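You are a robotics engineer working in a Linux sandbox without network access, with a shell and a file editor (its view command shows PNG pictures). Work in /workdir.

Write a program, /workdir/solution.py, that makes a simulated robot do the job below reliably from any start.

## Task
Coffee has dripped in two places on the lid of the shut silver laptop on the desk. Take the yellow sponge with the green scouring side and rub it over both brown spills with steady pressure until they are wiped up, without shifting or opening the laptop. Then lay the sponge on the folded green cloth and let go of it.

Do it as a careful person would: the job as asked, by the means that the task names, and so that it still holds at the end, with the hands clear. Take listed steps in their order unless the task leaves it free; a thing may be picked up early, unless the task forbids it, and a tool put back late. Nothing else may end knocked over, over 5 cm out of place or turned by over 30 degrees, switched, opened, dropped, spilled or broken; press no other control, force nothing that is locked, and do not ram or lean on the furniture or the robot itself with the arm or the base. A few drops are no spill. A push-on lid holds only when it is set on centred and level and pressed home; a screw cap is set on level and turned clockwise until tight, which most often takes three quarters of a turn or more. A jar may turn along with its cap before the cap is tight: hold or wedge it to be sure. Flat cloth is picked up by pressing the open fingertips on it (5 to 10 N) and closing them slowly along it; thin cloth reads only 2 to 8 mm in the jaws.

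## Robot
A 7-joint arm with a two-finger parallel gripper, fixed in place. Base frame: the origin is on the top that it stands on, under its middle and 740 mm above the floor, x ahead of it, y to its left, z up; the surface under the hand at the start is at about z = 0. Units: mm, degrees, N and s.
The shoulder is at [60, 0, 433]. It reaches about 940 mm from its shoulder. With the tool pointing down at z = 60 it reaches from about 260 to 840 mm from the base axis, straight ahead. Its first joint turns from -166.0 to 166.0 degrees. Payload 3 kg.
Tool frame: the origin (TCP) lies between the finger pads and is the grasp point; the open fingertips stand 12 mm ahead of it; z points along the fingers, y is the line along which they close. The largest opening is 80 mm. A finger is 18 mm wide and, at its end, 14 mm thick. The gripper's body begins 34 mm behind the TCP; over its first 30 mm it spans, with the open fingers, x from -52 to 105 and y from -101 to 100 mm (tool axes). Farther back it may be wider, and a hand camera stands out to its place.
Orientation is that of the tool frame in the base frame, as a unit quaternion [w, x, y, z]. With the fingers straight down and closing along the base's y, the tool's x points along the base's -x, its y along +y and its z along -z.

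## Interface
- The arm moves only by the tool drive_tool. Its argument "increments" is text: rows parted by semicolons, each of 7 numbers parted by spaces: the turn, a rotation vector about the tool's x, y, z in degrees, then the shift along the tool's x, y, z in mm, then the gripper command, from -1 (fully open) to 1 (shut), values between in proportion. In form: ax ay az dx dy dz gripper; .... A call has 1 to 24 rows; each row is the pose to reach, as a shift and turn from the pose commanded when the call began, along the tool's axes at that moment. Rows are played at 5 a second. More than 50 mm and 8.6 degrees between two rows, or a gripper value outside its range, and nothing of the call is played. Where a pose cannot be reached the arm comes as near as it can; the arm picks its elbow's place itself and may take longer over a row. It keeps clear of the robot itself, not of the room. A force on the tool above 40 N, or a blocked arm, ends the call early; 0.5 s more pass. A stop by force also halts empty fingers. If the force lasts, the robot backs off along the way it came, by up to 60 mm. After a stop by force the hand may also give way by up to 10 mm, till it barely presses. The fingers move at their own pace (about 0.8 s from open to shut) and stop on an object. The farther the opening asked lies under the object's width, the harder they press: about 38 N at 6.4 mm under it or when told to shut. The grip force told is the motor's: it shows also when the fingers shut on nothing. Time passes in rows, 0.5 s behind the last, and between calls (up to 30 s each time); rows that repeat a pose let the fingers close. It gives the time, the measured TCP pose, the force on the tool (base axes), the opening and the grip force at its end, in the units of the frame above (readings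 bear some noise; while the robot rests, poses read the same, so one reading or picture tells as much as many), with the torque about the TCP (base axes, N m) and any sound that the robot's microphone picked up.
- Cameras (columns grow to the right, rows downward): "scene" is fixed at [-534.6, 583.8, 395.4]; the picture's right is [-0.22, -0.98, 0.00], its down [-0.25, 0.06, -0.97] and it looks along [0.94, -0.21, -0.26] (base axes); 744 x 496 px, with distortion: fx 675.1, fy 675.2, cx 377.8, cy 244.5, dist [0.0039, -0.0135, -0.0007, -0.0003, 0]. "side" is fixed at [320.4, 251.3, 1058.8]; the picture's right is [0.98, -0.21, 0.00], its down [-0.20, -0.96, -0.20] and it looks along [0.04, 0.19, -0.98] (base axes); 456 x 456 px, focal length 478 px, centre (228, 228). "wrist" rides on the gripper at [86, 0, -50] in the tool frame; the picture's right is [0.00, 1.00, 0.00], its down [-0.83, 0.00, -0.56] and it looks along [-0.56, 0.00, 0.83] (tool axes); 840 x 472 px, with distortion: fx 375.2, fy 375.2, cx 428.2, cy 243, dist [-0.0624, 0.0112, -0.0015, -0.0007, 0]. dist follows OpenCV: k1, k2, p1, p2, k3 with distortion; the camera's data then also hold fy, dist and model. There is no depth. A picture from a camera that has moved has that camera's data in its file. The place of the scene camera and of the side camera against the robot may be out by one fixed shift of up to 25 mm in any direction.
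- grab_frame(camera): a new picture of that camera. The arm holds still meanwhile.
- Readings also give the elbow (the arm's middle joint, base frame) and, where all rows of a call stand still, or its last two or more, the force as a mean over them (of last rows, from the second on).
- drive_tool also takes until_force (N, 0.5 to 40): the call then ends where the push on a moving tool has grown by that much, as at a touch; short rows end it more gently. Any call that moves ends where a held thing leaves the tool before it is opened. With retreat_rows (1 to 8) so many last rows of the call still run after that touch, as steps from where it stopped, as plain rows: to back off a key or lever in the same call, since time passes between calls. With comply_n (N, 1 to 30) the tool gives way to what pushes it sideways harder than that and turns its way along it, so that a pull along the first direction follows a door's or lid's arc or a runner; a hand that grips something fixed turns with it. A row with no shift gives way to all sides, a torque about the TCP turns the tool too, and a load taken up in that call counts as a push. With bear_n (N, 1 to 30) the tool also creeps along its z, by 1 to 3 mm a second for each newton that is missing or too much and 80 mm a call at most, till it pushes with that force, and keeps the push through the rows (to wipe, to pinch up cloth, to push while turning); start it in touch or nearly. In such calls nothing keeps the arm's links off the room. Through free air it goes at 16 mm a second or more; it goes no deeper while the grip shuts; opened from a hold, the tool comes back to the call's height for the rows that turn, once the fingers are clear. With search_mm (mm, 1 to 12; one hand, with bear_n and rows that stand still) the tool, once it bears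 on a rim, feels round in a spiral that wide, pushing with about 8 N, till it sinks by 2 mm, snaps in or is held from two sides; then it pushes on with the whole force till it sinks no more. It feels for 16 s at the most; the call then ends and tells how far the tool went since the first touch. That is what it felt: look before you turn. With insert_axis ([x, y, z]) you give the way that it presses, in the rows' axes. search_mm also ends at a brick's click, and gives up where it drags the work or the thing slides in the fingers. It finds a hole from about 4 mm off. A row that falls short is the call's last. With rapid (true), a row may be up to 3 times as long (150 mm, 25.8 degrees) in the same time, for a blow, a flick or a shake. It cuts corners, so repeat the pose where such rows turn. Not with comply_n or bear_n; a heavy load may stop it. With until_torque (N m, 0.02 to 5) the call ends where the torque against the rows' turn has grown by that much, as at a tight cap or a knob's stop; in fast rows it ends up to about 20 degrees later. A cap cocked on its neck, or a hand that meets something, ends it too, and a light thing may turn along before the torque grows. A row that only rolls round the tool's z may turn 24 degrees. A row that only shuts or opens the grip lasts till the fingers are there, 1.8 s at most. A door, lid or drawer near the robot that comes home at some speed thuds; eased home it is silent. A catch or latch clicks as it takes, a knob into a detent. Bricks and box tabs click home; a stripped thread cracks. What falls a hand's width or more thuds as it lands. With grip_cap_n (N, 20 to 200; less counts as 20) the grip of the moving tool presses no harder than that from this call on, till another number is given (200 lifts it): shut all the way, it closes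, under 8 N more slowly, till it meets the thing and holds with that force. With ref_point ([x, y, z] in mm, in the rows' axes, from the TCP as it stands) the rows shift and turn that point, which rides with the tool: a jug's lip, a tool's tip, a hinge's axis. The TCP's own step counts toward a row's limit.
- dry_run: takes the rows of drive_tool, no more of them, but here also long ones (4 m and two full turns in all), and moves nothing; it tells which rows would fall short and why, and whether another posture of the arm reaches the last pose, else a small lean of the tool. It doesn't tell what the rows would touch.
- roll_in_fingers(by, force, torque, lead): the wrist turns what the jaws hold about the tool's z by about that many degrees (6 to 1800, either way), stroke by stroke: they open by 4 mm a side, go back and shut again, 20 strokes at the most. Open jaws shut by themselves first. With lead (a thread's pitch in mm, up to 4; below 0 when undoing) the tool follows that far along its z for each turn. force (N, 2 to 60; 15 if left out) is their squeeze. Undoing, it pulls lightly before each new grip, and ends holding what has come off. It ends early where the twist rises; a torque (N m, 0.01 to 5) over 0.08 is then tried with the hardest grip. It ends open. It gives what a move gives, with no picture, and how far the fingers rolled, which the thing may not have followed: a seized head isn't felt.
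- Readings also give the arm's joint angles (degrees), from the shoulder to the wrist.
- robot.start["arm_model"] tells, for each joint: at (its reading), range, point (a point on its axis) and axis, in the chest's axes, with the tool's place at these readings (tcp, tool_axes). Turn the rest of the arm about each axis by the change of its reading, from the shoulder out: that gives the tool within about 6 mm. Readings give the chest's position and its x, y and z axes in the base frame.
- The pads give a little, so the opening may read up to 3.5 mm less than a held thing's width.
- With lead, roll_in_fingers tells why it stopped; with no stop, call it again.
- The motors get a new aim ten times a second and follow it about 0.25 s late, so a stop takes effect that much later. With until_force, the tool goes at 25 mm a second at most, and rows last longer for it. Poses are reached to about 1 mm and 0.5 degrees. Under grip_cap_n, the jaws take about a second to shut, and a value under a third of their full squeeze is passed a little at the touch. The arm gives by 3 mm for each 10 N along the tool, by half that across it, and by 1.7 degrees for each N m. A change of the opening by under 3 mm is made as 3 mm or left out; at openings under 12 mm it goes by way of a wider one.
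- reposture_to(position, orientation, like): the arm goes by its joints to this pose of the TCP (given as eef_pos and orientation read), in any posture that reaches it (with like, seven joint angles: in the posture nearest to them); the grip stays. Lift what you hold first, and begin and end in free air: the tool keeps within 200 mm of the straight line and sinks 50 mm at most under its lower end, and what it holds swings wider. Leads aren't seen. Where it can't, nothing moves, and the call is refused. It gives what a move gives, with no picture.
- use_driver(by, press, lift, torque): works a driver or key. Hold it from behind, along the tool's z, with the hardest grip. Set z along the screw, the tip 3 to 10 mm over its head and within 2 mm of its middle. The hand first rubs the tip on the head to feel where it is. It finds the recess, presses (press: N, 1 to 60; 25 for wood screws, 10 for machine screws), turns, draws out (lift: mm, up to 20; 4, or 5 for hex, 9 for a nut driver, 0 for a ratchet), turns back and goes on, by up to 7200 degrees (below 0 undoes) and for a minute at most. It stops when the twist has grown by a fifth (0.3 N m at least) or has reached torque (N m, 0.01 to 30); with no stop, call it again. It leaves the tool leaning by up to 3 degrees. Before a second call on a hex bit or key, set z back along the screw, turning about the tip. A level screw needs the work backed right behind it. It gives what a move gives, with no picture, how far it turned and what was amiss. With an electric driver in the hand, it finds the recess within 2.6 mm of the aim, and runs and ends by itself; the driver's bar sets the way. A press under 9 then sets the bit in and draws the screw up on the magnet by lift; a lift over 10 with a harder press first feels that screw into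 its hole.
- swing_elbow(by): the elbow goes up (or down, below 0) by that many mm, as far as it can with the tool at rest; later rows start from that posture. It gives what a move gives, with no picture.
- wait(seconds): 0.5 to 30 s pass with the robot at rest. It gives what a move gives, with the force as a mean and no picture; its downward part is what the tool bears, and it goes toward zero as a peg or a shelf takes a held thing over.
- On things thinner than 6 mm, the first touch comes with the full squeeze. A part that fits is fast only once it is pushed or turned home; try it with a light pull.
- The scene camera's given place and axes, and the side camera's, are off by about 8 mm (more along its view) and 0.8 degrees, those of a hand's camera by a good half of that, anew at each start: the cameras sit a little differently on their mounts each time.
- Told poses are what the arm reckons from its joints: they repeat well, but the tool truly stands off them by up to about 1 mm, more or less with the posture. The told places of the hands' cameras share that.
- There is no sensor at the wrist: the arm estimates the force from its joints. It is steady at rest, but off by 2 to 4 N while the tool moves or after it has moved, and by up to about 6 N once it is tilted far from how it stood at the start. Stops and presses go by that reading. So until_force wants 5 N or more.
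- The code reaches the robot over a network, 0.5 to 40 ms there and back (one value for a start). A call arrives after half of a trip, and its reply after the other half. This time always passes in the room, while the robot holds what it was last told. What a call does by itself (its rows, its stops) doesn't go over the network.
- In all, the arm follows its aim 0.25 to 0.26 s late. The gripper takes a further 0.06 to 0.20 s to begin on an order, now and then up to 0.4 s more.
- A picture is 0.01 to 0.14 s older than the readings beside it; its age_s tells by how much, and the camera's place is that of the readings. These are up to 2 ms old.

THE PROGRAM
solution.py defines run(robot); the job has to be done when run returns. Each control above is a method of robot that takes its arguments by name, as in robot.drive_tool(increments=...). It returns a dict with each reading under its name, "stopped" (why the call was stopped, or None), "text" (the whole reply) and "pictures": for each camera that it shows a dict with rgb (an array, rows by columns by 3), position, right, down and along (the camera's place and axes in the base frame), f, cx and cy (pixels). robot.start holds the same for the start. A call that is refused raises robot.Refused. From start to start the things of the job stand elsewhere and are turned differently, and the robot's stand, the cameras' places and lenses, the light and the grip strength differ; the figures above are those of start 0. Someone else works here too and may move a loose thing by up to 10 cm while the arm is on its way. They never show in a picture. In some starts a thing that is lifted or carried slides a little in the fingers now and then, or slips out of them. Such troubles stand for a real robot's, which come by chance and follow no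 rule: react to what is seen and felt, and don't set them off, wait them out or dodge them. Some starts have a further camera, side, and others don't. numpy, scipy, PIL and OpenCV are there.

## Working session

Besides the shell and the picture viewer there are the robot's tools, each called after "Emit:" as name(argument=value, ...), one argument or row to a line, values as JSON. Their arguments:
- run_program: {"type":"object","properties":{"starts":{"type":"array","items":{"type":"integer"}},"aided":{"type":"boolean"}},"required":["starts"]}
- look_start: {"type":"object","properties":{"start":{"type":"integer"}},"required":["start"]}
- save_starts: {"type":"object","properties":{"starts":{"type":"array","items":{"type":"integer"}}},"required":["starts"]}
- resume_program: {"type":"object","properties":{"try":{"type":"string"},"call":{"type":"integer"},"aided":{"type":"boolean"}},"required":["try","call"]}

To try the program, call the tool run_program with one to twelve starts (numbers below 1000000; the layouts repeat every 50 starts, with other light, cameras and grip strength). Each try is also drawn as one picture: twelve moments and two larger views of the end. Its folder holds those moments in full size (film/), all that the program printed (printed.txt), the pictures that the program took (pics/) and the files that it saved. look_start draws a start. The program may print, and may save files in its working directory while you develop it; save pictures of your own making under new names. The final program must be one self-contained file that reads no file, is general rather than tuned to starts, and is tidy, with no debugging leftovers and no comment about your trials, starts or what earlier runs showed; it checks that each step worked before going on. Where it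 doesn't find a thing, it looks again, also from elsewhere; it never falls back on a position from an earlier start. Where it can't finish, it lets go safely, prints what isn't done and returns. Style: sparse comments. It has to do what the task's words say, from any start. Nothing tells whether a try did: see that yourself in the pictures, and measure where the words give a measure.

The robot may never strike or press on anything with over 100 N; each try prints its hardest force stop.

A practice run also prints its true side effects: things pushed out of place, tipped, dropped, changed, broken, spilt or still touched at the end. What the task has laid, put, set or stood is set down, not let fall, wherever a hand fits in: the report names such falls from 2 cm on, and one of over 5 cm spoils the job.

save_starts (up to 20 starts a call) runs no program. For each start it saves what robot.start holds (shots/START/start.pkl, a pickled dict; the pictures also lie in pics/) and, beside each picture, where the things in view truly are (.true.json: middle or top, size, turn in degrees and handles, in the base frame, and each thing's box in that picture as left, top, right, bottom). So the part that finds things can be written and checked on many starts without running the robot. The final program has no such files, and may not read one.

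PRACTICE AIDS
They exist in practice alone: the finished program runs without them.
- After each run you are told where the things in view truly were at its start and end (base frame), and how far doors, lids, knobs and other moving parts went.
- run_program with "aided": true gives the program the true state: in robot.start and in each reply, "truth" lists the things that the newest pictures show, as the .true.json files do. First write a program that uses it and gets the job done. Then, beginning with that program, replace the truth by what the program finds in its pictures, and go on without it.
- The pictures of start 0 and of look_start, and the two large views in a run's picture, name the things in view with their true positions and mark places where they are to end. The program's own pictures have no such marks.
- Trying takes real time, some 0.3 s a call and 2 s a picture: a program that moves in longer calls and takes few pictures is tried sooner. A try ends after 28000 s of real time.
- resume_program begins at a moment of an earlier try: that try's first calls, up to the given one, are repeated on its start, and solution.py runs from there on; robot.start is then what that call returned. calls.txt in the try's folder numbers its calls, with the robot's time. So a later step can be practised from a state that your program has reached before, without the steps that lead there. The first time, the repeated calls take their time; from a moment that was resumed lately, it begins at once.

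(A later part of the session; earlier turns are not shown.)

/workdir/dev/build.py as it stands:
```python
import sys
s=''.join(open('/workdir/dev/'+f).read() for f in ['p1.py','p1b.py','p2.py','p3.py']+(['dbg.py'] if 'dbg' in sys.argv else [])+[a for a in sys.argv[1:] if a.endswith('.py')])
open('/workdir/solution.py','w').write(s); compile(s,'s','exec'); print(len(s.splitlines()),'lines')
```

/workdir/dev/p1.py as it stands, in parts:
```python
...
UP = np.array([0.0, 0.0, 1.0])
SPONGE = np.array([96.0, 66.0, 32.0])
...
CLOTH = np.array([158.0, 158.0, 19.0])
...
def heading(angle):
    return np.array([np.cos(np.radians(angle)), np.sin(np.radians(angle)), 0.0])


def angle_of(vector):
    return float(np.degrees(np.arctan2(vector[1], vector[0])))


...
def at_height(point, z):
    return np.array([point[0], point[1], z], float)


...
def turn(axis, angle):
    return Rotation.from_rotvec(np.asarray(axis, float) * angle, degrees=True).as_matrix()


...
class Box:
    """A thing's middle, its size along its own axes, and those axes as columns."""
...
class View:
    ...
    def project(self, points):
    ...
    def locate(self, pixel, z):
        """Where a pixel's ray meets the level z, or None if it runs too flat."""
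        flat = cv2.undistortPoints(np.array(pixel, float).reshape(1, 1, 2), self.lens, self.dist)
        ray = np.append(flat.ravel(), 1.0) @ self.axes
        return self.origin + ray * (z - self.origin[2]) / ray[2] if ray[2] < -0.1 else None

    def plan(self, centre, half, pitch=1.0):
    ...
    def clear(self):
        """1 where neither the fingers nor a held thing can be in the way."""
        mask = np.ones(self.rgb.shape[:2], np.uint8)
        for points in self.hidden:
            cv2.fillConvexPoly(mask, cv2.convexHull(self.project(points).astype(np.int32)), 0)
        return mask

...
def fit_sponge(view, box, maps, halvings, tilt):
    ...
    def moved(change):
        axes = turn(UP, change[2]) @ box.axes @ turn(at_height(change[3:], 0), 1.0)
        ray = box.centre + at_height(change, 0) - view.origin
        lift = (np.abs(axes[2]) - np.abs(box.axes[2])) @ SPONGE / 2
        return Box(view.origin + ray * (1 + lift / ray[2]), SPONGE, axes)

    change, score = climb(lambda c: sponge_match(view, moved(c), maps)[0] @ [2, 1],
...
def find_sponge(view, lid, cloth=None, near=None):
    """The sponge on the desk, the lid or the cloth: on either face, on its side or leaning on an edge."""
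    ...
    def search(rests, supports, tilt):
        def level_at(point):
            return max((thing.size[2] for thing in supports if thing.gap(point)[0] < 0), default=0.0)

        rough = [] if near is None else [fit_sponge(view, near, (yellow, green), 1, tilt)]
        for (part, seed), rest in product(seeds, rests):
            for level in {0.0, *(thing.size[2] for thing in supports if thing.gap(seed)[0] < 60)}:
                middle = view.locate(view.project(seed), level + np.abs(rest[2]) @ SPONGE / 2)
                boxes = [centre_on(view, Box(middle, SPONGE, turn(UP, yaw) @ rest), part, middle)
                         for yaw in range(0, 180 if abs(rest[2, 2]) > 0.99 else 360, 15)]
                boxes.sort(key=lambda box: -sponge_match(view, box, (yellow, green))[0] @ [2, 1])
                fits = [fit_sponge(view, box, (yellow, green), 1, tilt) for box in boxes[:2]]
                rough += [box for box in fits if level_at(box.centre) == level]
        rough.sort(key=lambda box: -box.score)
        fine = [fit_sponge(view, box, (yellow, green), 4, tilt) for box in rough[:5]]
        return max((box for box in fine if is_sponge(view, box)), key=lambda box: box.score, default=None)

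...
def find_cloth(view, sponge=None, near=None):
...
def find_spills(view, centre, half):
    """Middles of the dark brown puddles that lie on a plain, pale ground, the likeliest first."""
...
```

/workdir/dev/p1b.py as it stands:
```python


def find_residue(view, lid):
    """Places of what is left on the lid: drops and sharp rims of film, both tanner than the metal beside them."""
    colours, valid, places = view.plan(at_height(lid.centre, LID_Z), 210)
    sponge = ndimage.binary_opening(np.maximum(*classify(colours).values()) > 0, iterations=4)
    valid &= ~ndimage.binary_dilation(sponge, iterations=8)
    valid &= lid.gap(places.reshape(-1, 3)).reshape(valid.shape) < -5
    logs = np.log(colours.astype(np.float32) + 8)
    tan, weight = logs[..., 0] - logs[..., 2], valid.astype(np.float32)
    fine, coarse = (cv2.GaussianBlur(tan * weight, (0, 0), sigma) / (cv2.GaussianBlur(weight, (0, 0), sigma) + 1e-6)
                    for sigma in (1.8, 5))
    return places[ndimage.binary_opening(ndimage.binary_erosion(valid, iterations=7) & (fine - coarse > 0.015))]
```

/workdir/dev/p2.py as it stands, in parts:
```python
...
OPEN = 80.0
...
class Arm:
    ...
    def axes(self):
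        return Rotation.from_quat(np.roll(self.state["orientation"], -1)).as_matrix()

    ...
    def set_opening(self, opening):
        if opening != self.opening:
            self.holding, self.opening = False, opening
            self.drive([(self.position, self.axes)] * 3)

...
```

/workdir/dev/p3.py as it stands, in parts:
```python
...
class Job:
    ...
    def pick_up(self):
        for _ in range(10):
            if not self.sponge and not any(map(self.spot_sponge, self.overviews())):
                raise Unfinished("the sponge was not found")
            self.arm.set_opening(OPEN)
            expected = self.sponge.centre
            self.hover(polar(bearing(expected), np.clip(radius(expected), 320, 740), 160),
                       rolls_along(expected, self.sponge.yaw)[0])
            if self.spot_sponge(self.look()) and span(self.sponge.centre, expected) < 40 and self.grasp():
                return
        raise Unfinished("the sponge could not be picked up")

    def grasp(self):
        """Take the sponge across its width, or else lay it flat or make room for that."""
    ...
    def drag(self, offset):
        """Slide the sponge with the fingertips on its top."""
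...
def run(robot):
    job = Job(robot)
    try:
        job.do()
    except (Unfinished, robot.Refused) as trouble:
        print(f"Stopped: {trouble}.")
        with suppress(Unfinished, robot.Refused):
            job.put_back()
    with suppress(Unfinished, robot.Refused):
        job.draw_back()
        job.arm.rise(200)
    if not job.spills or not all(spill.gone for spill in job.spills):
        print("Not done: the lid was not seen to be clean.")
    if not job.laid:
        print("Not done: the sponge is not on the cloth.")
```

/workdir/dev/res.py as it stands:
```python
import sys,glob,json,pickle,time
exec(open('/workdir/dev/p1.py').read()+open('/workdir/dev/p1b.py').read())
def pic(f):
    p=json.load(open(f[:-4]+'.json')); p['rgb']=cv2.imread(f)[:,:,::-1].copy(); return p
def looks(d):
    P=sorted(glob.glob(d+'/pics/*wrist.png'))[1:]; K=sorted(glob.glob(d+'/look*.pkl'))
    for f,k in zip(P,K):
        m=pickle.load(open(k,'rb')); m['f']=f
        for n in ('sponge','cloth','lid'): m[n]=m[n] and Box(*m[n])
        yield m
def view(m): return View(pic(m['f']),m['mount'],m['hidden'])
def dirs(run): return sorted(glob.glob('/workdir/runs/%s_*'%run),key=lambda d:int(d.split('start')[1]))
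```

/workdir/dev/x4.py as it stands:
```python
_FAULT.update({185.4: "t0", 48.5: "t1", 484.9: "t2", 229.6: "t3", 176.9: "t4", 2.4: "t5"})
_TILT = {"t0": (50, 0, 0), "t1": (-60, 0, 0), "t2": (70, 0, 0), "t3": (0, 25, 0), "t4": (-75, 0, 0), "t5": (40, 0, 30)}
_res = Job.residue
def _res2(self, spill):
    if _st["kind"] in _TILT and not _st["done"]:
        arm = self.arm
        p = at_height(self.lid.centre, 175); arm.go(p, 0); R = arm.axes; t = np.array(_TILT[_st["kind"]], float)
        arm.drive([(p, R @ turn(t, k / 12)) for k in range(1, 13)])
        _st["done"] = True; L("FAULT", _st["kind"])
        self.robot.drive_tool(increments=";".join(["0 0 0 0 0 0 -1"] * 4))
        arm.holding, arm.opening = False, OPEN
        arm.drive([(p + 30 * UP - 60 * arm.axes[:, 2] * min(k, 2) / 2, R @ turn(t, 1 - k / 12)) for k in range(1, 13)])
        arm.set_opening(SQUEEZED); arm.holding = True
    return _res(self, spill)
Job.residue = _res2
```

Emit:
run_program(
  starts=[25,0,1,2,3,4,38],
  aided=true,
)

```text
start 25: the program ran to its end; ended at 435 s after 219 calls; force stops 0; side effects: none; picture: runs/023_start25/film.png
truly, at the start (base frame, mm): sponge middle [298.0, 426.0, 16.0]; folded cleaning cloth middle [505.0, 562.0, 10.0], turned 69.0 degrees; laptop lid middle [418.0, 233.0, 24.0], turned to -0.0 degrees (shut 0.0, open 125.0); laptop middle [419.0, 232.0, 8.0], turned -135.0 degrees; computer mouse middle [233.0, 67.0, 17.0], turned -53.0 degrees
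truly, at the end (base frame, mm): sponge middle [409.0, 438.0, 32.0]; folded cleaning cloth middle [506.0, 563.0, 10.0], turned 68.0 degrees; laptop lid middle [418.0, 233.0, 24.0], turned to -0.0 degrees (shut 0.0, open 125.0); laptop middle [419.0, 232.0, 8.0], turned -135.0 degrees; computer mouse middle [233.0, 67.0, 17.0], turned -53.0 degrees; document envelope middle [789.0, 444.0, 222.0], turned -134.0 degrees; agenda middle [791.0, 435.0, 207.0], turned -134.0 degrees; document envelope middle [788.0, 448.0, 155.0], turned -136.0 degrees; report middle [796.0, 439.0, 197.0], turned -133.0 degrees; magazine middle [796.0, 438.0, 215.0], turned -134.0 degrees; stuffed envelope middle [800.0, 439.0, 227.0], turned -138.0 degrees; time book middle [796.0, 439.0, 135.0], turned -133.0 degrees; stuffed envelope middle [798.0, 454.0, 161.0], turned -132.0 degrees; magazine middle [791.0, 433.0, 97.0], turned -133.0 degrees; stuffed envelope middle [795.0, 447.0, 103.0], turned -136.0 degrees; diary middle [792.0, 445.0, 88.0], turned -135.0 degrees
truly, parts that move: laptop lid turns from 0 (shut) to 125 (open) degrees: -0 at the start, -0 to -0 on the way, -0 at the end; desk window left crank turns from 0 (shut) to 1440 (open) degrees: 0 at the start, 0 to 0 on the way, 0 at the end
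Stopped: the sponge could not be picked up.
Not done: the sponge is not on the cloth.

start 0: the program ran to its end; ended at 100 s after 63 calls; force stops 0; side effects: sponge was dropped, not set down; sponge was let fall 12 cm into its place; picture: runs/023_start0/film.png
truly, at the start (base frame, mm): sponge middle [259.0, 411.0, 16.0]; folded cleaning cloth middle [561.0, 692.0, 10.0], turned -172.0 degrees; laptop lid middle [347.0, 233.0, 24.0], turned to -0.0 degrees (shut 0.0, open 125.0); laptop middle [348.0, 232.0, 8.0], turned -135.0 degrees; computer mouse middle [162.0, 67.0, 17.0], turned -53.0 degrees
truly, at the end (base frame, mm): sponge middle [361.0, 230.0, 43.0]; folded cleaning cloth middle [561.0, 692.0, 10.0], turned -172.0 degrees; laptop lid middle [347.0, 233.0, 24.0], turned to -0.0 degrees (shut 0.0, open 125.0); laptop middle [348.0, 232.0, 8.0], turned -135.0 degrees; computer mouse middle [162.0, 67.0, 17.0], turned -53.0 degrees; pencil middle [363.0, -84.0, 82.0], turned -90.0 degrees; ballpoint pen middle [381.0, -91.0, 78.0], turned -150.0 degrees; ballpoint pen middle [346.0, -93.0, 78.0], turned -30.0 degrees; ballpoint pen middle [382.0, -111.0, 78.0], turned 150.0 degrees; ballpoint pen middle [347.0, -114.0, 78.0], turned 30.0 degrees; pencil middle [365.0, -121.0, 82.0], turned 90.0 degrees; pen mug middle [352.0, -114.0, 52.0], turned -45.0 degrees; desk window left crank middle [599.0, -12.0, 365.0], turned to 0.0 degrees (shut 0.0, open 1440.0); agenda middle [720.0, 435.0, 207.0], turned -134.0 degrees; document envelope middle [718.0, 444.0, 222.0], turned -134.0 degrees; report middle [725.0, 438.0, 197.0], turned -133.0 degrees
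truly, parts that move: laptop lid turns from 0 (shut) to 125 (open) degrees: -0 at the start, -0 to -0 on the way, -0 at the end; desk window left crank turns from 0 (shut) to 1440 (open) degrees: 0 at the start, 0 to 0 on the way, 0 at the end
Stopped: row 1 steps farther than a row can; nothing moved.
Not done: the lid was not seen to be clean.
Not done: the sponge is not on the cloth.

start 1: the program ran to its end; ended at 97 s after 62 calls; force stops 0; side effects: sponge was dropped, not set down; sponge was let fall 12 cm into its place; picture: runs/023_start1/film.png
truly, at the start (base frame, mm): sponge middle [365.0, 437.0, 16.0]; folded cleaning cloth middle [610.0, 648.0, 10.0], turned -43.0 degrees
truly, at the end (base frame, mm): sponge middle [406.0, 251.0, 43.0]; folded cleaning cloth middle [610.0, 648.0, 10.0], turned -43.0 degrees; laptop lid middle [418.0, 233.0, 24.0], turned to -0.0 degrees (shut 0.0, open 125.0); laptop middle [419.0, 232.0, 8.0], turned -135.0 degrees; computer mouse middle [233.0, 67.0, 17.0], turned -53.0 degrees; pencil middle [434.0, -84.0, 82.0], turned -90.0 degrees; ballpoint pen middle [452.0, -91.0, 78.0], turned -150.0 degrees; ballpoint pen middle [417.0, -94.0, 78.0], turned -30.0 degrees; ballpoint pen middle [453.0, -112.0, 78.0], turned 150.0 degrees; pencil middle [436.0, -121.0, 82.0], turned 90.0 degrees; pen mug middle [423.0, -115.0, 52.0], turned -45.0 degrees; desk window left crank middle [670.0, -12.0, 365.0], turned to 0.0 degrees (shut 0.0, open 1440.0); agenda middle [791.0, 435.0, 207.0], turned -134.0 degrees; document envelope middle [789.0, 443.0, 222.0], turned -134.0 degrees; report middle [796.0, 438.0, 197.0], turned -133.0 degrees; magazine middle [796.0, 437.0, 215.0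], turned -134.0 degrees
truly, parts that move: laptop lid turns from 0 (shut) to 125 (open) degrees: -0 at the start, -0 to -0 on the way, -0 at the end; desk window left crank turns from 0 (shut) to 1440 (open) degrees: 0 at the start, 0 to 0 on the way, 0 at the end
Stopped: row 1 steps farther than a row can; nothing moved.
Not done: the lid was not seen to be clean.
Not done: the sponge is not on the cloth.

start 2: the program crashed; ended at 21 s after 12 calls; force stops 0; side effects: sponge was laid on the spill, not wiped over it; picture: runs/023_start2/film.png
truly, at the start (base frame, mm): sponge middle [249.0, 368.0, 16.0]; folded cleaning cloth middle [504.0, 541.0, 10.0], turned 42.0 degrees; desk window left crank middle [635.0, -47.0, 365.0], turned to 0.0 degrees (shut 0.0, open 1440.0); pencil middle [398.0, -120.0, 82.0], turned -90.0 degrees; ballpoint pen middle [416.0, -127.0, 78.0], turned -150.0 degrees; ballpoint pen middle [418.0, -147.0, 78.0], turned 150.0 degrees; ballpoint pen middle [381.0, -129.0, 78.0], turned -30.0 degrees; pencil middle [401.0, -156.0, 82.0], turned 90.0 degrees; ballpoint pen middle [383.0, -149.0, 78.0], turned 30.0 degrees; pen mug middle [388.0, -150.0, 52.0], turned -45.0 degrees; laptop lid middle [382.0, 197.0, 24.0], turned to -0.0 degrees (shut 0.0, open 125.0); laptop middle [383.0, 197.0, 8.0], turned -135.0 degrees; computer mouse middle [197.0, 32.0, 17.0], turned -53.0 degrees; phone stand middle [265.0, -229.0, 43.0], turned -135.0 degrees
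truly, at the end (base frame, mm): sponge middle [249.0, 368.0, 16.0]; folded cleaning cloth middle [504.0, 541.0, 10.0], turned 42.0 degrees; laptop lid middle [382.0, 197.0, 24.0], turned to -0.0 degrees (shut 0.0, open 125.0); laptop middle [383.0, 197.0, 8.0], turned -135.0 degrees; computer mouse middle [197.0, 32.0, 17.0], turned -53.0 degrees
truly, parts that move: desk window left crank turns from 0 (shut) to 1440 (open) degrees: 0 at the start, 0 to 0 on the way, 0 at the end; laptop lid turns from 0 (shut) to 125 (open) degrees: -0 at the start, -0 to -0 on the way, -0 at the end
Traceback (most recent call last):
  File "solution.py", line 936, in run
    job.do()
    ~~~~~~^^
  File "solution.py", line 921, in do
    self.pick_up()
    ~~~~~~~~~~~~^^
  File "solution.py", line 710, in pick_up
    if self.spot_sponge(self.look()) and span(self.sponge.centre, expected) < 40 and self.grasp():
       ~~~~~~~~~~~~~~~~^^^^^^^^^^^^^
  File "solution.py", line 981, in _w
    r = fn(self, *a, **k)
  File "solution.py", line 677, in spot_sponge
    self.cloth = find_cloth(view, near=self.cloth) or self.cloth
                 ~~~~~~~~~~^^^^^^^^^^^^^^^^^^^^^^^
  File "solution.py", line 320, in find_cloth
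    fits = [climb(score, start, [16, 16, 10], 5) for start in starts]
            ~~~~~^^^^^^^^^^^^^^^^^^^^^^^^^^^^^^^
  File "solution.py", line 104, in climb
    if step.any() and (value := score(best + step)) > top:
                                ~~~~~^^^^^^^^^^^^^
  File "solution.py", line 314, in score
    total = match(pose)[0][0]
            ~~~~~^^^^^^
  File "solution.py", line 311, in match
    return paint(view, [(posed(pose).points(CLOTH_BODY), green)])
  File "solution.py", line 222, in paint
    masks = [cv2.compare(labels, k + 1, cv2.CMP_EQ) & view.clear[top:bottom, left:right]
             ~~~~~~~~~~~^^^^^^^^^^^^^^^^^^^^^^^^^^^
cv2.error: OpenCV(4.12.0) /io/opencv/modules/core/src/arithm.cpp:1519: error: (-209:Sizes of input arguments do not match) The operation is neither 'array op array' (where arrays have the same size and the same type), nor 'array op scalar', nor 'scalar op array' in function 'compare'

start 3: the program ran to its end; ended at 101 s after 62 calls; force stops 0; side effects: sponge was dropped, not set down; sponge was let fall 12 cm into its place; picture: runs/023_start3/film.png
truly, at the start (base frame, mm): sponge middle [337.0, 518.0, 16.0]; folded cleaning cloth middle [575.0, 691.0, 10.0], turned -72.0 degrees; laptop lid middle [347.0, 233.0, 24.0], turned to -0.0 degrees (shut 0.0, open 125.0); laptop middle [348.0, 232.0, 8.0], turned -135.0 degrees; computer mouse middle [162.0, 67.0, 17.0], turned -53.0 degrees
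truly, at the end (base frame, mm): sponge middle [338.0, 221.0, 43.0]; folded cleaning cloth middle [575.0, 691.0, 10.0], turned -72.0 degrees; laptop lid middle [347.0, 233.0, 24.0], turned to -0.0 degrees (shut 0.0, open 125.0); laptop middle [348.0, 232.0, 8.0], turned -135.0 degrees; computer mouse middle [162.0, 67.0, 17.0], turned -53.0 degrees; pencil middle [363.0, -84.0, 82.0], turned -90.0 degrees; ballpoint pen middle [381.0, -91.0, 78.0], turned -150.0 degrees; ballpoint pen middle [346.0, -94.0, 78.0], turned -30.0 degrees; ballpoint pen middle [382.0, -112.0, 78.0], turned 150.0 degrees; pen mug middle [352.0, -115.0, 52.0], turned -45.0 degrees; desk window left crank middle [599.0, -12.0, 365.0], turned to 0.0 degrees (shut 0.0, open 1440.0); agenda middle [721.0, 435.0, 207.0], turned -134.0 degrees; document envelope middle [718.0, 443.0, 222.0], turned -134.0 degrees; report middle [725.0, 438.0, 197.0], turned -133.0 degrees; magazine middle [726.0, 437.0, 215.0], turned -134.0 degrees; document envelope middle [718.0, 448.0, 155.0], turned -136.0 degrees
truly, parts that move: laptop lid turns from 0 (shut) to 125 (open) degrees: -0 at the start, -0 to -0 on the way, -0 at the end; desk window left crank turns from 0 (shut) to 1440 (open) degrees: 0 at the start, 0 to 0 on the way, 0 at the end
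Stopped: row 1 steps farther than a row can; nothing moved.
Not done: the lid was not seen to be clean.
Not done: the sponge is not on the cloth.

start 4: the program ran to its end; ended at 228 s after 148 calls; force stops 0; side effects: none; picture: runs/023_start4/film.png
truly, at the start (base frame, mm): sponge middle [315.0, 424.0, 16.0]; folded cleaning cloth middle [558.0, 610.0, 10.0], turned 24.0 degrees; laptop lid middle [418.0, 233.0, 24.0], turned to -0.0 degrees (shut 0.0, open 125.0); laptop middle [419.0, 232.0, 8.0], turned -135.0 degrees; computer mouse middle [233.0, 67.0, 17.0], turned -53.0 degrees
truly, at the end (base frame, mm): sponge middle [559.0, 613.0, 37.0]; folded cleaning cloth middle [558.0, 610.0, 10.0], turned 24.0 degrees; laptop lid middle [418.0, 233.0, 24.0], turned to -0.0 degrees (shut 0.0, open 125.0); laptop middle [419.0, 232.0, 8.0], turned -135.0 degrees; computer mouse middle [233.0, 67.0, 17.0], turned -53.0 degrees; document envelope middle [789.0, 444.0, 222.0], turned -134.0 degrees; agenda middle [791.0, 435.0, 207.0], turned -134.0 degrees; document envelope middle [788.0, 448.0, 155.0], turned -136.0 degrees; report middle [796.0, 439.0, 197.0], turned -133.0 degrees; magazine middle [796.0, 438.0, 215.0], turned -134.0 degrees; stuffed envelope middle [800.0, 439.0, 227.0], turned -138.0 degrees; time book middle [796.0, 439.0, 135.0], turned -133.0 degrees; stuffed envelope middle [798.0, 454.0, 161.0], turned -132.0 degrees; magazine middle [791.0, 433.0, 97.0], turned -133.0 degrees
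truly, parts that move: laptop lid turns from 0 (shut) to 125 (open) degrees: -0 at the start, -0 to -0 on the way, -0 at the end; desk window left crank turns from 0 (shut) to 1440 (open) degrees: 0 at the start, 0 to 0 on the way, 0 at the end

start 38: the program ran to its end; ended at 100 s after 61 calls; force stops 0; side effects: sponge was dropped, not set down; sponge was let fall 11 cm into its place; picture: runs/023_start38/film.png
truly, at the start (base frame, mm): sponge middle [232.0, 393.0, 16.0]; folded cleaning cloth middle [494.0, 616.0, 10.0], turned 81.0 degrees
truly, at the end (base frame, mm): sponge middle [431.0, 279.0, 43.0]; folded cleaning cloth middle [494.0, 616.0, 10.0], turned 81.0 degrees; laptop lid middle [382.0, 268.0, 24.0], turned to -0.0 degrees (shut 0.0, open 125.0); laptop middle [383.0, 267.0, 8.0], turned -135.0 degrees; computer mouse middle [197.0, 103.0, 17.0], turned -53.0 degrees; pencil middle [398.0, -49.0, 82.0], turned -90.0 degrees; ballpoint pen middle [416.0, -56.0, 78.0], turned -150.0 degrees; ballpoint pen middle [381.0, -58.0, 78.0], turned -30.0 degrees; ballpoint pen middle [418.0, -76.0, 78.0], turned 150.0 degrees; ballpoint pen middle [383.0, -78.0, 78.0], turned 30.0 degrees; pencil middle [401.0, -85.0, 82.0], turned 90.0 degrees; pen mug middle [388.0, -79.0, 52.0], turned -45.0 degrees; desk window left crank middle [635.0, 23.0, 365.0], turned to 0.0 degrees (shut 0.0, open 1440.0); document envelope middle [753.0, 479.0, 222.0], turned -134.0 degrees; report middle [761.0, 474.0, 197.0], turned -133.0 degrees; magazine middle [761.0, 473.0, 215.0], turned -134.0 degrees
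truly, parts that move: laptop lid turns from 0 (shut) to 125 (open) degrees: -0 at the start, -0 to -0 on the way, -0 at the end; desk window left crank turns from 0 (shut) to 1440 (open) degrees: 0 at the start, 0 to 0 on the way, 0 at the end
Stopped: row 1 steps farther than a row can; nothing moved.
Not done: the lid was not seen to be clean.
Not done: the sponge is not on the cloth.
```

```bash
cd /workdir/dev && awk '/FAULT/{f=1} f' ../runs/023_start25/log.txt | grep -v "^LOOK\|>> spot\|TEXT" | sed 's/ q \[.*\]//; s/cloth.*//; s/do\/pick_up\///' | cut -c1-170 | sed -n '16,95p'
```

```text
>> sponge_row
<< sponge_row nan sponge None 
  t=190.6 do/put_back/let_go/shift [287.6, 410.1, 32.2] F [0.4, 1.3, 0.0] w 79.5 0.0  
>> sponge_row
<< sponge_row nan sponge None 
  t=192.4 do/put_back/let_go/shift [287.8, 409.9, 82.2] F [-0.3, 1.2, -0.6] w 79.5 0.1  
<< let_go  sponge None 
  t=193.6 do/put_back/rise/shift [287.5, 410.0, 117.9] F [-0.9, 1.3, -0.7] w 79.5 0.0  
<< put_back  sponge None 
  t=196.1 overviews/go/travel [271.9, 252.7, 319.6] F [-0.7, 0.9, -0.2] w 79.5 0.0  
<< spot_sponge  sponge [435.7 472.4  32.6] yaw 131.5 up 0.95 
  t=201.8 hover/go/travel [409.1, 438.0, 250.0] F [-1.1, 0.3, 0.7] w 79.5 0.1  
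  t=204.3 hover/go/travel [435.4, 471.9, 249.3] F [-1.3, 0.1, 0.0] w 79.5 0.0  
  t=208.6 hover/travel [435.3, 473.3, 160.7] F [0.8, 0.9, 0.7] w 79.5 0.2  
<< spot_sponge  sponge None 
  t=214.1 overviews/draw_back/go/travel [371.1, 391.6, 160.4] F [-0.6, 0.9, -0.2] w 79.5 0.2  
  t=217.8 overviews/go/travel [272.1, 253.2, 321.0] F [-0.2, 0.3, 0.3] w 79.5 0.1  
<< spot_sponge  sponge [436.7 474.5  30.9] yaw 134.9 up 0.96 
  t=223.2 hover/go/travel [407.9, 438.8, 248.9] F [0.0, 1.3, 0.5] w 79.5 0.0  
  t=225.8 hover/go/travel [436.6, 474.3, 249.8] F [-1.0, 0.3, 0.4] w 79.5 0.1  
  t=230.2 hover/travel [436.2, 475.1, 160.4] F [0.4, 1.6, 1.8] w 79.5 0.0  
<< spot_sponge  sponge None 
  t=235.5 overviews/draw_back/go/travel [370.3, 391.4, 160.8] F [0.6, 1.2, 0.6] w 79.5 0.1  
  t=239.0 overviews/go/travel [272.2, 253.5, 320.3] F [-0.4, 0.9, 0.8] w 79.5 0.0  
<< spot_sponge  sponge [437.8 474.2  31.3] yaw 132.9 up 0.96 
  t=243.6 hover/go/travel [409.4, 438.6, 249.8] F [-0.9, 0.8, 1.1] w 79.5 0.0  
  t=245.1 hover/go [408.9, 438.2, 249.7] F [-1.4, 1.6, 0.1] w 79.5 0.1  
  t=247.7 hover/go/travel [437.6, 473.6, 250.2] F [-0.3, 0.1, 1.4] w 79.5 0.0  
  t=252.1 hover/travel [438.4, 474.3, 159.5] F [-1.0, 0.6, 1.5] w 79.5 0.0  
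<< spot_sponge  sponge None 
  t=256.2 overviews/draw_back/go/travel [371.4, 391.3, 160.4] F [0.8, 0.8, 0.6] w 79.5 0.1  
  t=259.8 overviews/go/travel [272.8, 252.4, 320.4] F [-0.4, 1.0, 0.1] w 79.5 0.1  
<< spot_sponge  sponge [437.7 475.6  30.2] yaw 135.0 up 0.96 
  t=265.1 hover/go/travel [408.7, 438.5, 250.4] F [-0.6, -0.5, 0.5] w 79.5 0.0  
  t=267.7 hover/go/travel [437.2, 475.4, 249.8] F [-0.5, 0.8, 0.1] w 79.5 0.1  
  t=272.1 hover/travel [438.4, 475.9, 160.3] F [0.2, 1.2, 1.5] w 79.5 0.2  
<< spot_sponge  sponge None 
  t=276.5 overviews/draw_back/go/travel [370.9, 392.0, 159.3] F [2.0, 0.6, 0.7] w 79.5 0.1  
  t=280.1 overviews/go/travel [273.3, 251.3, 320.3] F [0.1, 0.7, 0.1] w 79.5 0.1  
<< spot_sponge  sponge [437.5 476.5  30.2] yaw 134.5 up 0.96 
  t=285.8 hover/go/travel [408.2, 439.2, 249.8] F [-0.5, 1.6, 0.8] w 79.5 0.0  
  t=288.4 hover/go/travel [437.7, 475.5, 250.0] F [-0.5, 0.9, 0.0] w 79.5 0.0  
  t=292.8 hover/travel [437.8, 477.0, 160.3] F [0.2, 1.1, 0.8] w 79.5 0.1  
<< spot_sponge  sponge None 
  t=297.8 overviews/draw_back/go/travel [370.6, 391.8, 160.6] F [-0.4, 1.3, 0.1] w 79.5 0.1  
  t=301.4 overviews/go/travel [272.3, 252.4, 319.9] F [0.1, 1.6, 0.1] w 79.5 0.0  
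<< spot_sponge  sponge [438.  474.8  30.7] yaw 132.2 up 0.96 
  t=306.0 hover/go/travel [409.4, 438.0, 250.3] F [-0.4, 1.0, 0.6] w 79.5 0.1  
  t=308.6 hover/go/travel [438.2, 475.2, 250.3] F [0.1, 0.7, 0.4] w 79.5 0.1  
  t=313.0 hover/travel [438.1, 474.9, 160.2] F [-0.2, 1.2, 1.2] w 79.5 0.1  
<< spot_sponge  sponge None 
  t=317.5 overviews/draw_back/go/travel [371.2, 391.7, 160.3] F [-0.5, 1.1, 0.6] w 79.5 0.1  
  t=321.0 overviews/go/travel [272.0, 252.2, 319.7] F [-0.3, 1.7, 0.2] w 79.5 0.0  
<< spot_sponge  sponge [437.2 473.6  31.9] yaw 132.0 up 0.96 
  t=326.6 hover/go/travel [409.1, 437.5, 249.4] F [0.6, 0.5, 0.8] w 79.5 0.0  
  t=329.1 hover/go/travel [437.9, 473.5, 250.4] F [-0.2, 0.7, 0.4] w 79.5 0.0  
  t=333.5 hover/travel [437.1, 473.4, 160.1] F [-1.1, 0.8, 0.3] w 79.5 0.1  
<< spot_sponge  sponge None 
  t=337.6 overviews/draw_back/go/travel [371.1, 391.9, 160.3] F [0.1, 1.7, 0.5] w 79.5 0.0  
  t=341.2 overviews/go/travel [273.2, 253.0, 320.7] F [-0.5, -0.4, 0.3] w 79.5 0.0  
<< spot_sponge  sponge [438.8 476.7  29. ] yaw 135.6 up 0.97 
  t=345.9 hover/go/travel [408.6, 437.9, 249.8] F [-0.7, 0.7, 0.0] w 79.5 0.0  
  t=348.6 hover/go/travel [439.0, 476.9, 250.7] F [0.1, 0.6, 0.1] w 79.5 0.0  
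  t=352.9 hover/travel [438.6, 476.5, 159.8] F [0.0, 0.9, 0.7] w 79.5 0.0  
<< spot_sponge  sponge None 
  t=357.3 overviews/draw_back/go/travel [371.2, 391.1, 160.2] F [0.7, 1.5, 0.5] w 79.5 0.1  
  t=360.9 overviews/go/travel [273.9, 251.6, 319.4] F [0.2, 1.4, -0.2] w 79.5 0.1  
<< spot_sponge  sponge [437.6 476.9  29.6] yaw 135.8 up 0.97 
  t=366.3 hover/go/travel [408.2, 438.4, 249.4] F [-0.2, 0.8, 0.5] w 79.5 0.1  
  t=369.0 hover/go/travel [437.1, 477.1, 250.1] F [1.0, 0.6, -0.1] w 79.5 0.0  
  t=373.4 hover/travel [437.7, 477.1, 160.3] F [-0.4, 1.4, 0.7] w 79.5 0.0  
<< spot_sponge  sponge [435.7 468.9  16. ] yaw 138.0 up 1.00 
>> grasp
>> drag [-21.7 -35.4   0. ]
  t=377.3 grasp/drag/set_opening [437.8, 477.2, 160.2] F [-0.6, 1.1, 0.4] w 20.0 0.1  
  t=382.3 grasp/drag/hover/travel [442.5, 479.0, 55.3] F [0.3, 0.8, 4.1] w 19.8 0.1  
  t=384.6 grasp/drag/shift [443.1, 479.1, 43.2] F [-1.0, 0.6, 8.6] w 19.8 0.1  
  t=387.2 grasp/drag/shift [420.3, 446.9, 42.0] F [-1.5, 9.2, 5.3] w 19.5 0.1  
  t=388.6 grasp/drag/rise/shift [421.5, 443.8, 114.7] F [1.2, 1.3, -0.4] w 20.0 0.0  
<< drag False sponge [414.  433.5  16. ] yaw 138.0 up 1.00 
```

View /workdir/runs/023_start25/film.png

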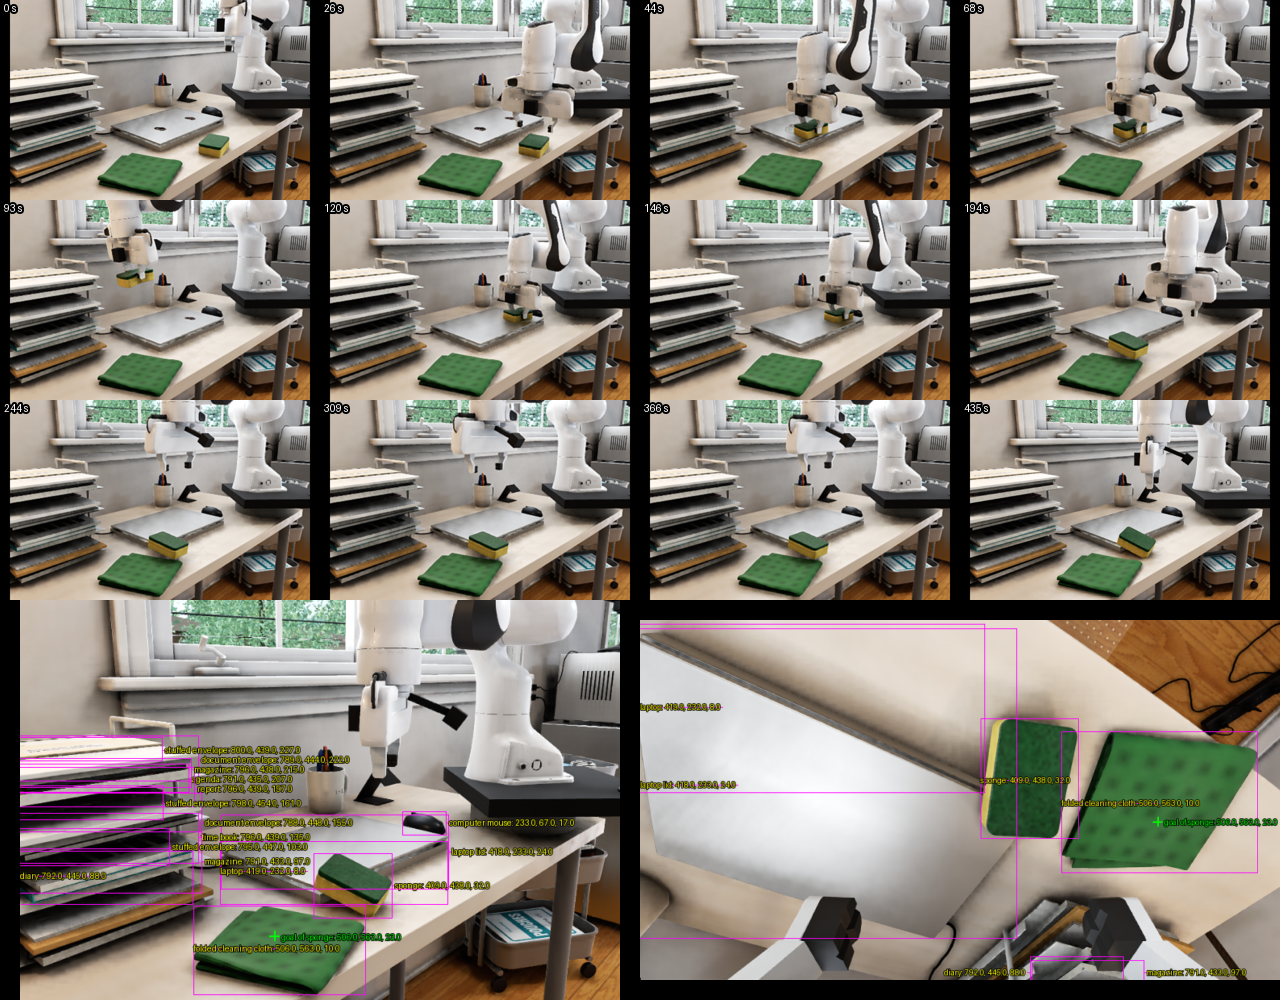

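```bash
cd /workdir/dev && python3 - <<'E'
s=open('p1.py').read()
s=s.replace('''    masks = [cv2.compare(labels, k + 1, cv2.CMP_EQ) & view.clear[top:bottom, left:right]
             for k in range(len(layers))]
''','''    masks = [(labels == k + 1).view(np.uint8) & view.clear[top:bottom, left:right] for k in range(len(layers))]
''')
s=s.replace('''        return self.origin + ray * (z - self.origin[2]) / ray[2] if ray[2] < -0.1 else None
''','''        return self.in_line(self.origin + ray, z) if ray[2] < -0.1 else None

    def in_line(self, point, z):
        """The place at level z that shows at the same pixel as point."""
        return self.origin + (point - self.origin) * (z - self.origin[2]) / (point[2] - self.origin[2])
''')
s=s.replace('''        ray = box.centre + at_height(change, 0) - view.origin
        lift = (np.abs(axes[2]) - np.abs(box.axes[2])) @ SPONGE / 2
        return Box(view.origin + ray * (1 + lift / ray[2]), SPONGE, axes)
''','''        z = box.centre[2] + (np.abs(axes[2]) - np.abs(box.axes[2])) @ SPONGE / 2
        return Box(view.in_line(box.centre + at_height(change, 0), z), SPONGE, axes)
''')
s=s.replace("middle = view.locate(view.project(seed), level + np.abs(rest[2]) @ SPONGE / 2)","middle = view.in_line(seed, level + np.abs(rest[2]) @ SPONGE / 2)")
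open('p1.py','w').write(s)
s=open('p3.py').read()
s=s.replace('''            self.arm.set_opening(OPEN)
            expected = self.sponge.centre
''','''            expected = self.sponge.centre
            if self.taken_from and 0.5 < abs(self.sponge.axes[2, 2]) < 0.99:
                # It leans on an edge: slide it toward where it last lay flat.
                self.drag(60 * heading(angle_of(self.taken_from[0] - expected)))
                self.sponge = None
                continue
            self.arm.set_opening(OPEN)
''')
s=s.replace("        for _ in range(10):\n            if not self.sponge","        for _ in range(14):\n            if not self.sponge")
s=s.replace("    except (Unfinished, robot.Refused) as trouble:\n","    except Exception as trouble:\n")
open('p3.py','w').write(s)
s=open('x4.py').read()
s=s.replace("p + 30 * UP - 60 * arm.axes[:, 2] * min(k, 2) / 2","p + 4 * k * UP - 40 * arm.axes[:, 2] * min(k, 2) / 2")
open('x4.py','w').write(s)
E
cat > fuzz.py <<'E'
exec(open('res.py').read())
import random,traceback,warnings
from multiprocessing import Pool
warnings.simplefilter('error')
cv2.setNumThreads(1)
for h in range(1,6):
    for w in range(1,6):
        big=np.random.rand(20,20).astype(np.float32); m=np.ones((h,w),np.uint8)
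        assert cv2.countNonZero(m)==h*w and abs(cv2.mean(big[3:3+h,4:4+w],m)[0]-big[3:3+h,4:4+w].mean())<1e-5,(h,w)
        lab=np.zeros((h,w),np.uint8); cv2.fillConvexPoly(lab,np.int32([[[-80,-80]],[[80,-80]],[[80,80]],[[-80,80]]]),1,shift=3); assert lab.all()
M=[m for r in ('021','022','023') for d in dirs(r) for m in looks(d) if m['lid'] is not None]
random.seed(1); random.shuffle(M)
def job(k):
    m=M[k]; rng=np.random.default_rng(k); t=time.time()
    try:
        v=view(m); p=lambda z: np.array([rng.uniform(100,700),rng.uniform(100,750),z])
        c=Box(p(9.5),CLOTH,turn(UP,rng.uniform(0,360))); s=Box(p(16),SPONGE,turn(UP,rng.uniform(0,360)))
        c2=find_cloth(v,near=c); s2=find_sponge(v,m['lid'],c2 or c,s); find_cloth(v,s2 or s,c2 or c); find_sponge(v,m['lid']) if k%4==0 else 0
        find_residue(v,m['lid']); find_spills(v,m['lid'].centre,100)
        return time.time()-t, (m['f'],m['who'],m['holding'],s2.centre.round(),s2.axes[2,2].round(2)) if s2 and abs(s2.axes[2,2])<0.99 else None
    except Exception: print(m['f']); traceback.print_exc(); return 0,None
with Pool() as P: R=P.map(job,range(min(len(M),320)))
print(len(R),max(r[0] for r in R)); [print(r[1]) for r in R if r[1]]
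E
nproc; timeout 570 python3 fuzz.py 2>&1 | tail -60
```

```text
2
  File "<string>", line 4, in pic
ResourceWarning: unclosed file <_io.TextIOWrapper name='/workdir/runs/021_start89/pics/015_wrist.json' mode='r' encoding='UTF-8'>
Exception ignored in: <_io.FileIO name='/workdir/runs/021_start87/pics/073_wrist.json' mode='rb' closefd=True>
Traceback (most recent call last):
  File "<string>", line 4, in pic
ResourceWarning: unclosed file <_io.TextIOWrapper name='/workdir/runs/021_start87/pics/073_wrist.json' mode='r' encoding='UTF-8'>
Exception ignored in: <_io.FileIO name='/workdir/runs/022_start32/pics/137_wrist.json' mode='rb' closefd=True>
Traceback (most recent call last):
  File "<string>", line 4, in pic
ResourceWarning: unclosed file <_io.TextIOWrapper name='/workdir/runs/022_start32/pics/137_wrist.json' mode='r' encoding='UTF-8'>
Exception ignored in: <_io.FileIO name='/workdir/runs/023_start4/pics/107_wrist.json' mode='rb' closefd=True>
Traceback (most recent call last):
  File "<string>", line 4, in pic
ResourceWarning: unclosed file <_io.TextIOWrapper name='/workdir/runs/023_start4/pics/107_wrist.json' mode='r' encoding='UTF-8'>
Exception ignored in: <_io.FileIO name='/workdir/runs/022_start29/pics/061_wrist.json' mode='rb' closefd=True>
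Traceback (most recent call last):
  File "<string>", line 4, in pic
ResourceWarning: unclosed file <_io.TextIOWrapper name='/workdir/runs/022_start29/pics/061_wrist.json' mode='r' encoding='UTF-8'>
Exception ignored in: <_io.FileIO name='/workdir/runs/021_start68/pics/081_wrist.json' mode='rb' closefd=True>
Traceback (most recent call last):
  File "<string>", line 4, in pic
ResourceWarning: unclosed file <_io.TextIOWrapper name='/workdir/runs/021_start68/pics/081_wrist.json' mode='r' encoding='UTF-8'>
Exception ignored in: <_io.FileIO name='/workdir/runs/021_start68/pics/129_wrist.json' mode='rb' closefd=True>
Traceback (most recent call last):
  File "<string>", line 4, in pic
ResourceWarning: unclosed file <_io.TextIOWrapper name='/workdir/runs/021_start68/pics/129_wrist.json' mode='r' encoding='UTF-8'>
Exception ignored in: <_io.FileIO name='/workdir/runs/021_start53/pics/075_wrist.json' mode='rb' closefd=True>
Traceback (most recent call last):
  File "<string>", line 4, in pic
ResourceWarning: unclosed file <_io.TextIOWrapper name='/workdir/runs/021_start53/pics/075_wrist.json' mode='r' encoding='UTF-8'>
Exception ignored in: <_io.FileIO name='/workdir/runs/023_start3/pics/016_wrist.json' mode='rb' closefd=True>
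Traceback (most recent call last):
  File "<string>", line 4, in pic
ResourceWarning: unclosed file <_io.TextIOWrapper name='/workdir/runs/023_start3/pics/016_wrist.json' mode='r' encoding='UTF-8'>
Exception ignored in: <_io.FileIO name='/workdir/runs/022_start32/pics/033_wrist.json' mode='rb' closefd=True>
Traceback (most recent call last):
  File "<string>", line 4, in pic
ResourceWarning: unclosed file <_io.TextIOWrapper name='/workdir/runs/022_start32/pics/033_wrist.json' mode='r' encoding='UTF-8'>
Exception ignored in: <_io.FileIO name='/workdir/runs/021_start72/pics/072_wrist.json' mode='rb' closefd=True>
Traceback (most recent call last):
  File "<string>", line 4, in pic
ResourceWarning: unclosed file <_io.TextIOWrapper name='/workdir/runs/021_start72/pics/072_wrist.json' mode='r' encoding='UTF-8'>
Exception ignored in: <_io.FileIO name='/workdir/runs/021_start62/pics/134_wrist.json' mode='rb' closefd=True>
Traceback (most recent call last):
  File "<string>", line 4, in pic
ResourceWarning: unclosed file <_io.TextIOWrapper name='/workdir/runs/021_start62/pics/134_wrist.json' mode='r' encoding='UTF-8'>
320 5.6921985149383545
('/workdir/runs/022_start25/pics/129_wrist.png', '_look3', True, array([432., 483.,  49.]), np.float64(0.76))
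('/workdir/runs/022_start25/pics/155_wrist.png', '_look3', False, array([429., 471.,  43.]), np.float64(0.86))
('/workdir/runs/023_start25/pics/149_wrist.png', '_look3', False, array([437., 472.,  33.]), np.float64(0.95))
('/workdir/runs/023_start25/pics/192_wrist.png', '_look3', False, array([438., 477.,  30.]), np.float64(0.97))
('/workdir/runs/023_start4/pics/099_wrist.png', '_look3', False, array([423., 277.,  24.]), np.float64(0.99))
('/workdir/runs/023_start25/pics/176_wrist.png', '_look3', False, array([438., 477.,  30.]), np.float64(0.97))
('/workdir/runs/023_start25/pics/158_wrist.png', '_look3', False, array([437., 475.,  31.]), np.float64(0.96))
('/workdir/runs/023_start25/pics/208_wrist.png', '_look3', False, array([439., 475.,  30.]), np.float64(0.96))
('/workdir/runs/023_start25/pics/172_wrist.png', '_look3', False, array([434., 470.,  29.]), np.float64(0.97))
('/workdir/runs/023_start25/pics/216_wrist.png', '_look3', False, array([439., 478.,  30.]), np.float64(0.97))
('/workdir/runs/022_start25/pics/152_wrist.png', '_look3', False, array([430., 477.,  36.]), np.float64(0.91))
('/workdir/runs/023_start25/pics/166_wrist.png', '_look3', False, array([437., 474.,  31.]), np.float64(0.96))
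('/workdir/runs/023_start25/pics/200_wrist.png', '_look3', False, array([439., 475.,  31.]), np.float64(0.96))
```

```bash
cd /workdir/dev && sed -i "s/warnings.simplefilter('error')/warnings.simplefilter('error',RuntimeWarning)/; s/random.seed(1)/random.seed(2)/" fuzz.py && timeout 570 python3 fuzz.py 2>&1 | grep -v start25 | tail -30; python3 build.py dbg x3.py x4.py;  awk '/FAULT/{f=1} f' ../runs/023_start4/log.txt | grep -v "^LOOK\|>> spot\|TEXT\|^  t=" | sed 's/cloth.*//' | head -24
```

```text
320 4.628825902938843
('/workdir/runs/022_start28/pics/171_wrist.png', '_look3', False, array([420., 469.,  39.]), np.float64(0.91))
1058 lines
FAULT t4
>> put_back
>> in_hand
<< in_hand False sponge None 
<< put_back  sponge None 
<< spot_sponge  sponge [419. 272.  44.] yaw 33.0 up 1.00 
<< spot_sponge  sponge [418.8 272.2  44. ] yaw 32.5 up 1.00 
>> grasp
<< spot_sponge  sponge [418.8 272.7  44. ] yaw 32.5 up 1.00 
>> in_hand
<< in_hand True sponge None 
<< grasp True sponge None 
>> rub [307.3 242.4  29. ] [347.8 185.3  29. ] 12
outward 0.0
>> press_on_lid
<< press_on_lid  sponge None 
<< rub  sponge None 
>> rub [368.  156.7  29. ] [327.5 213.8  29. ] 22
outward 0.0
>> press_on_lid
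<< press_on_lid  sponge None 
<< rub  sponge None 
>> rub [310.2 238.3  29. ] [350.6 181.2  29. ] 22
outward 0.0
```

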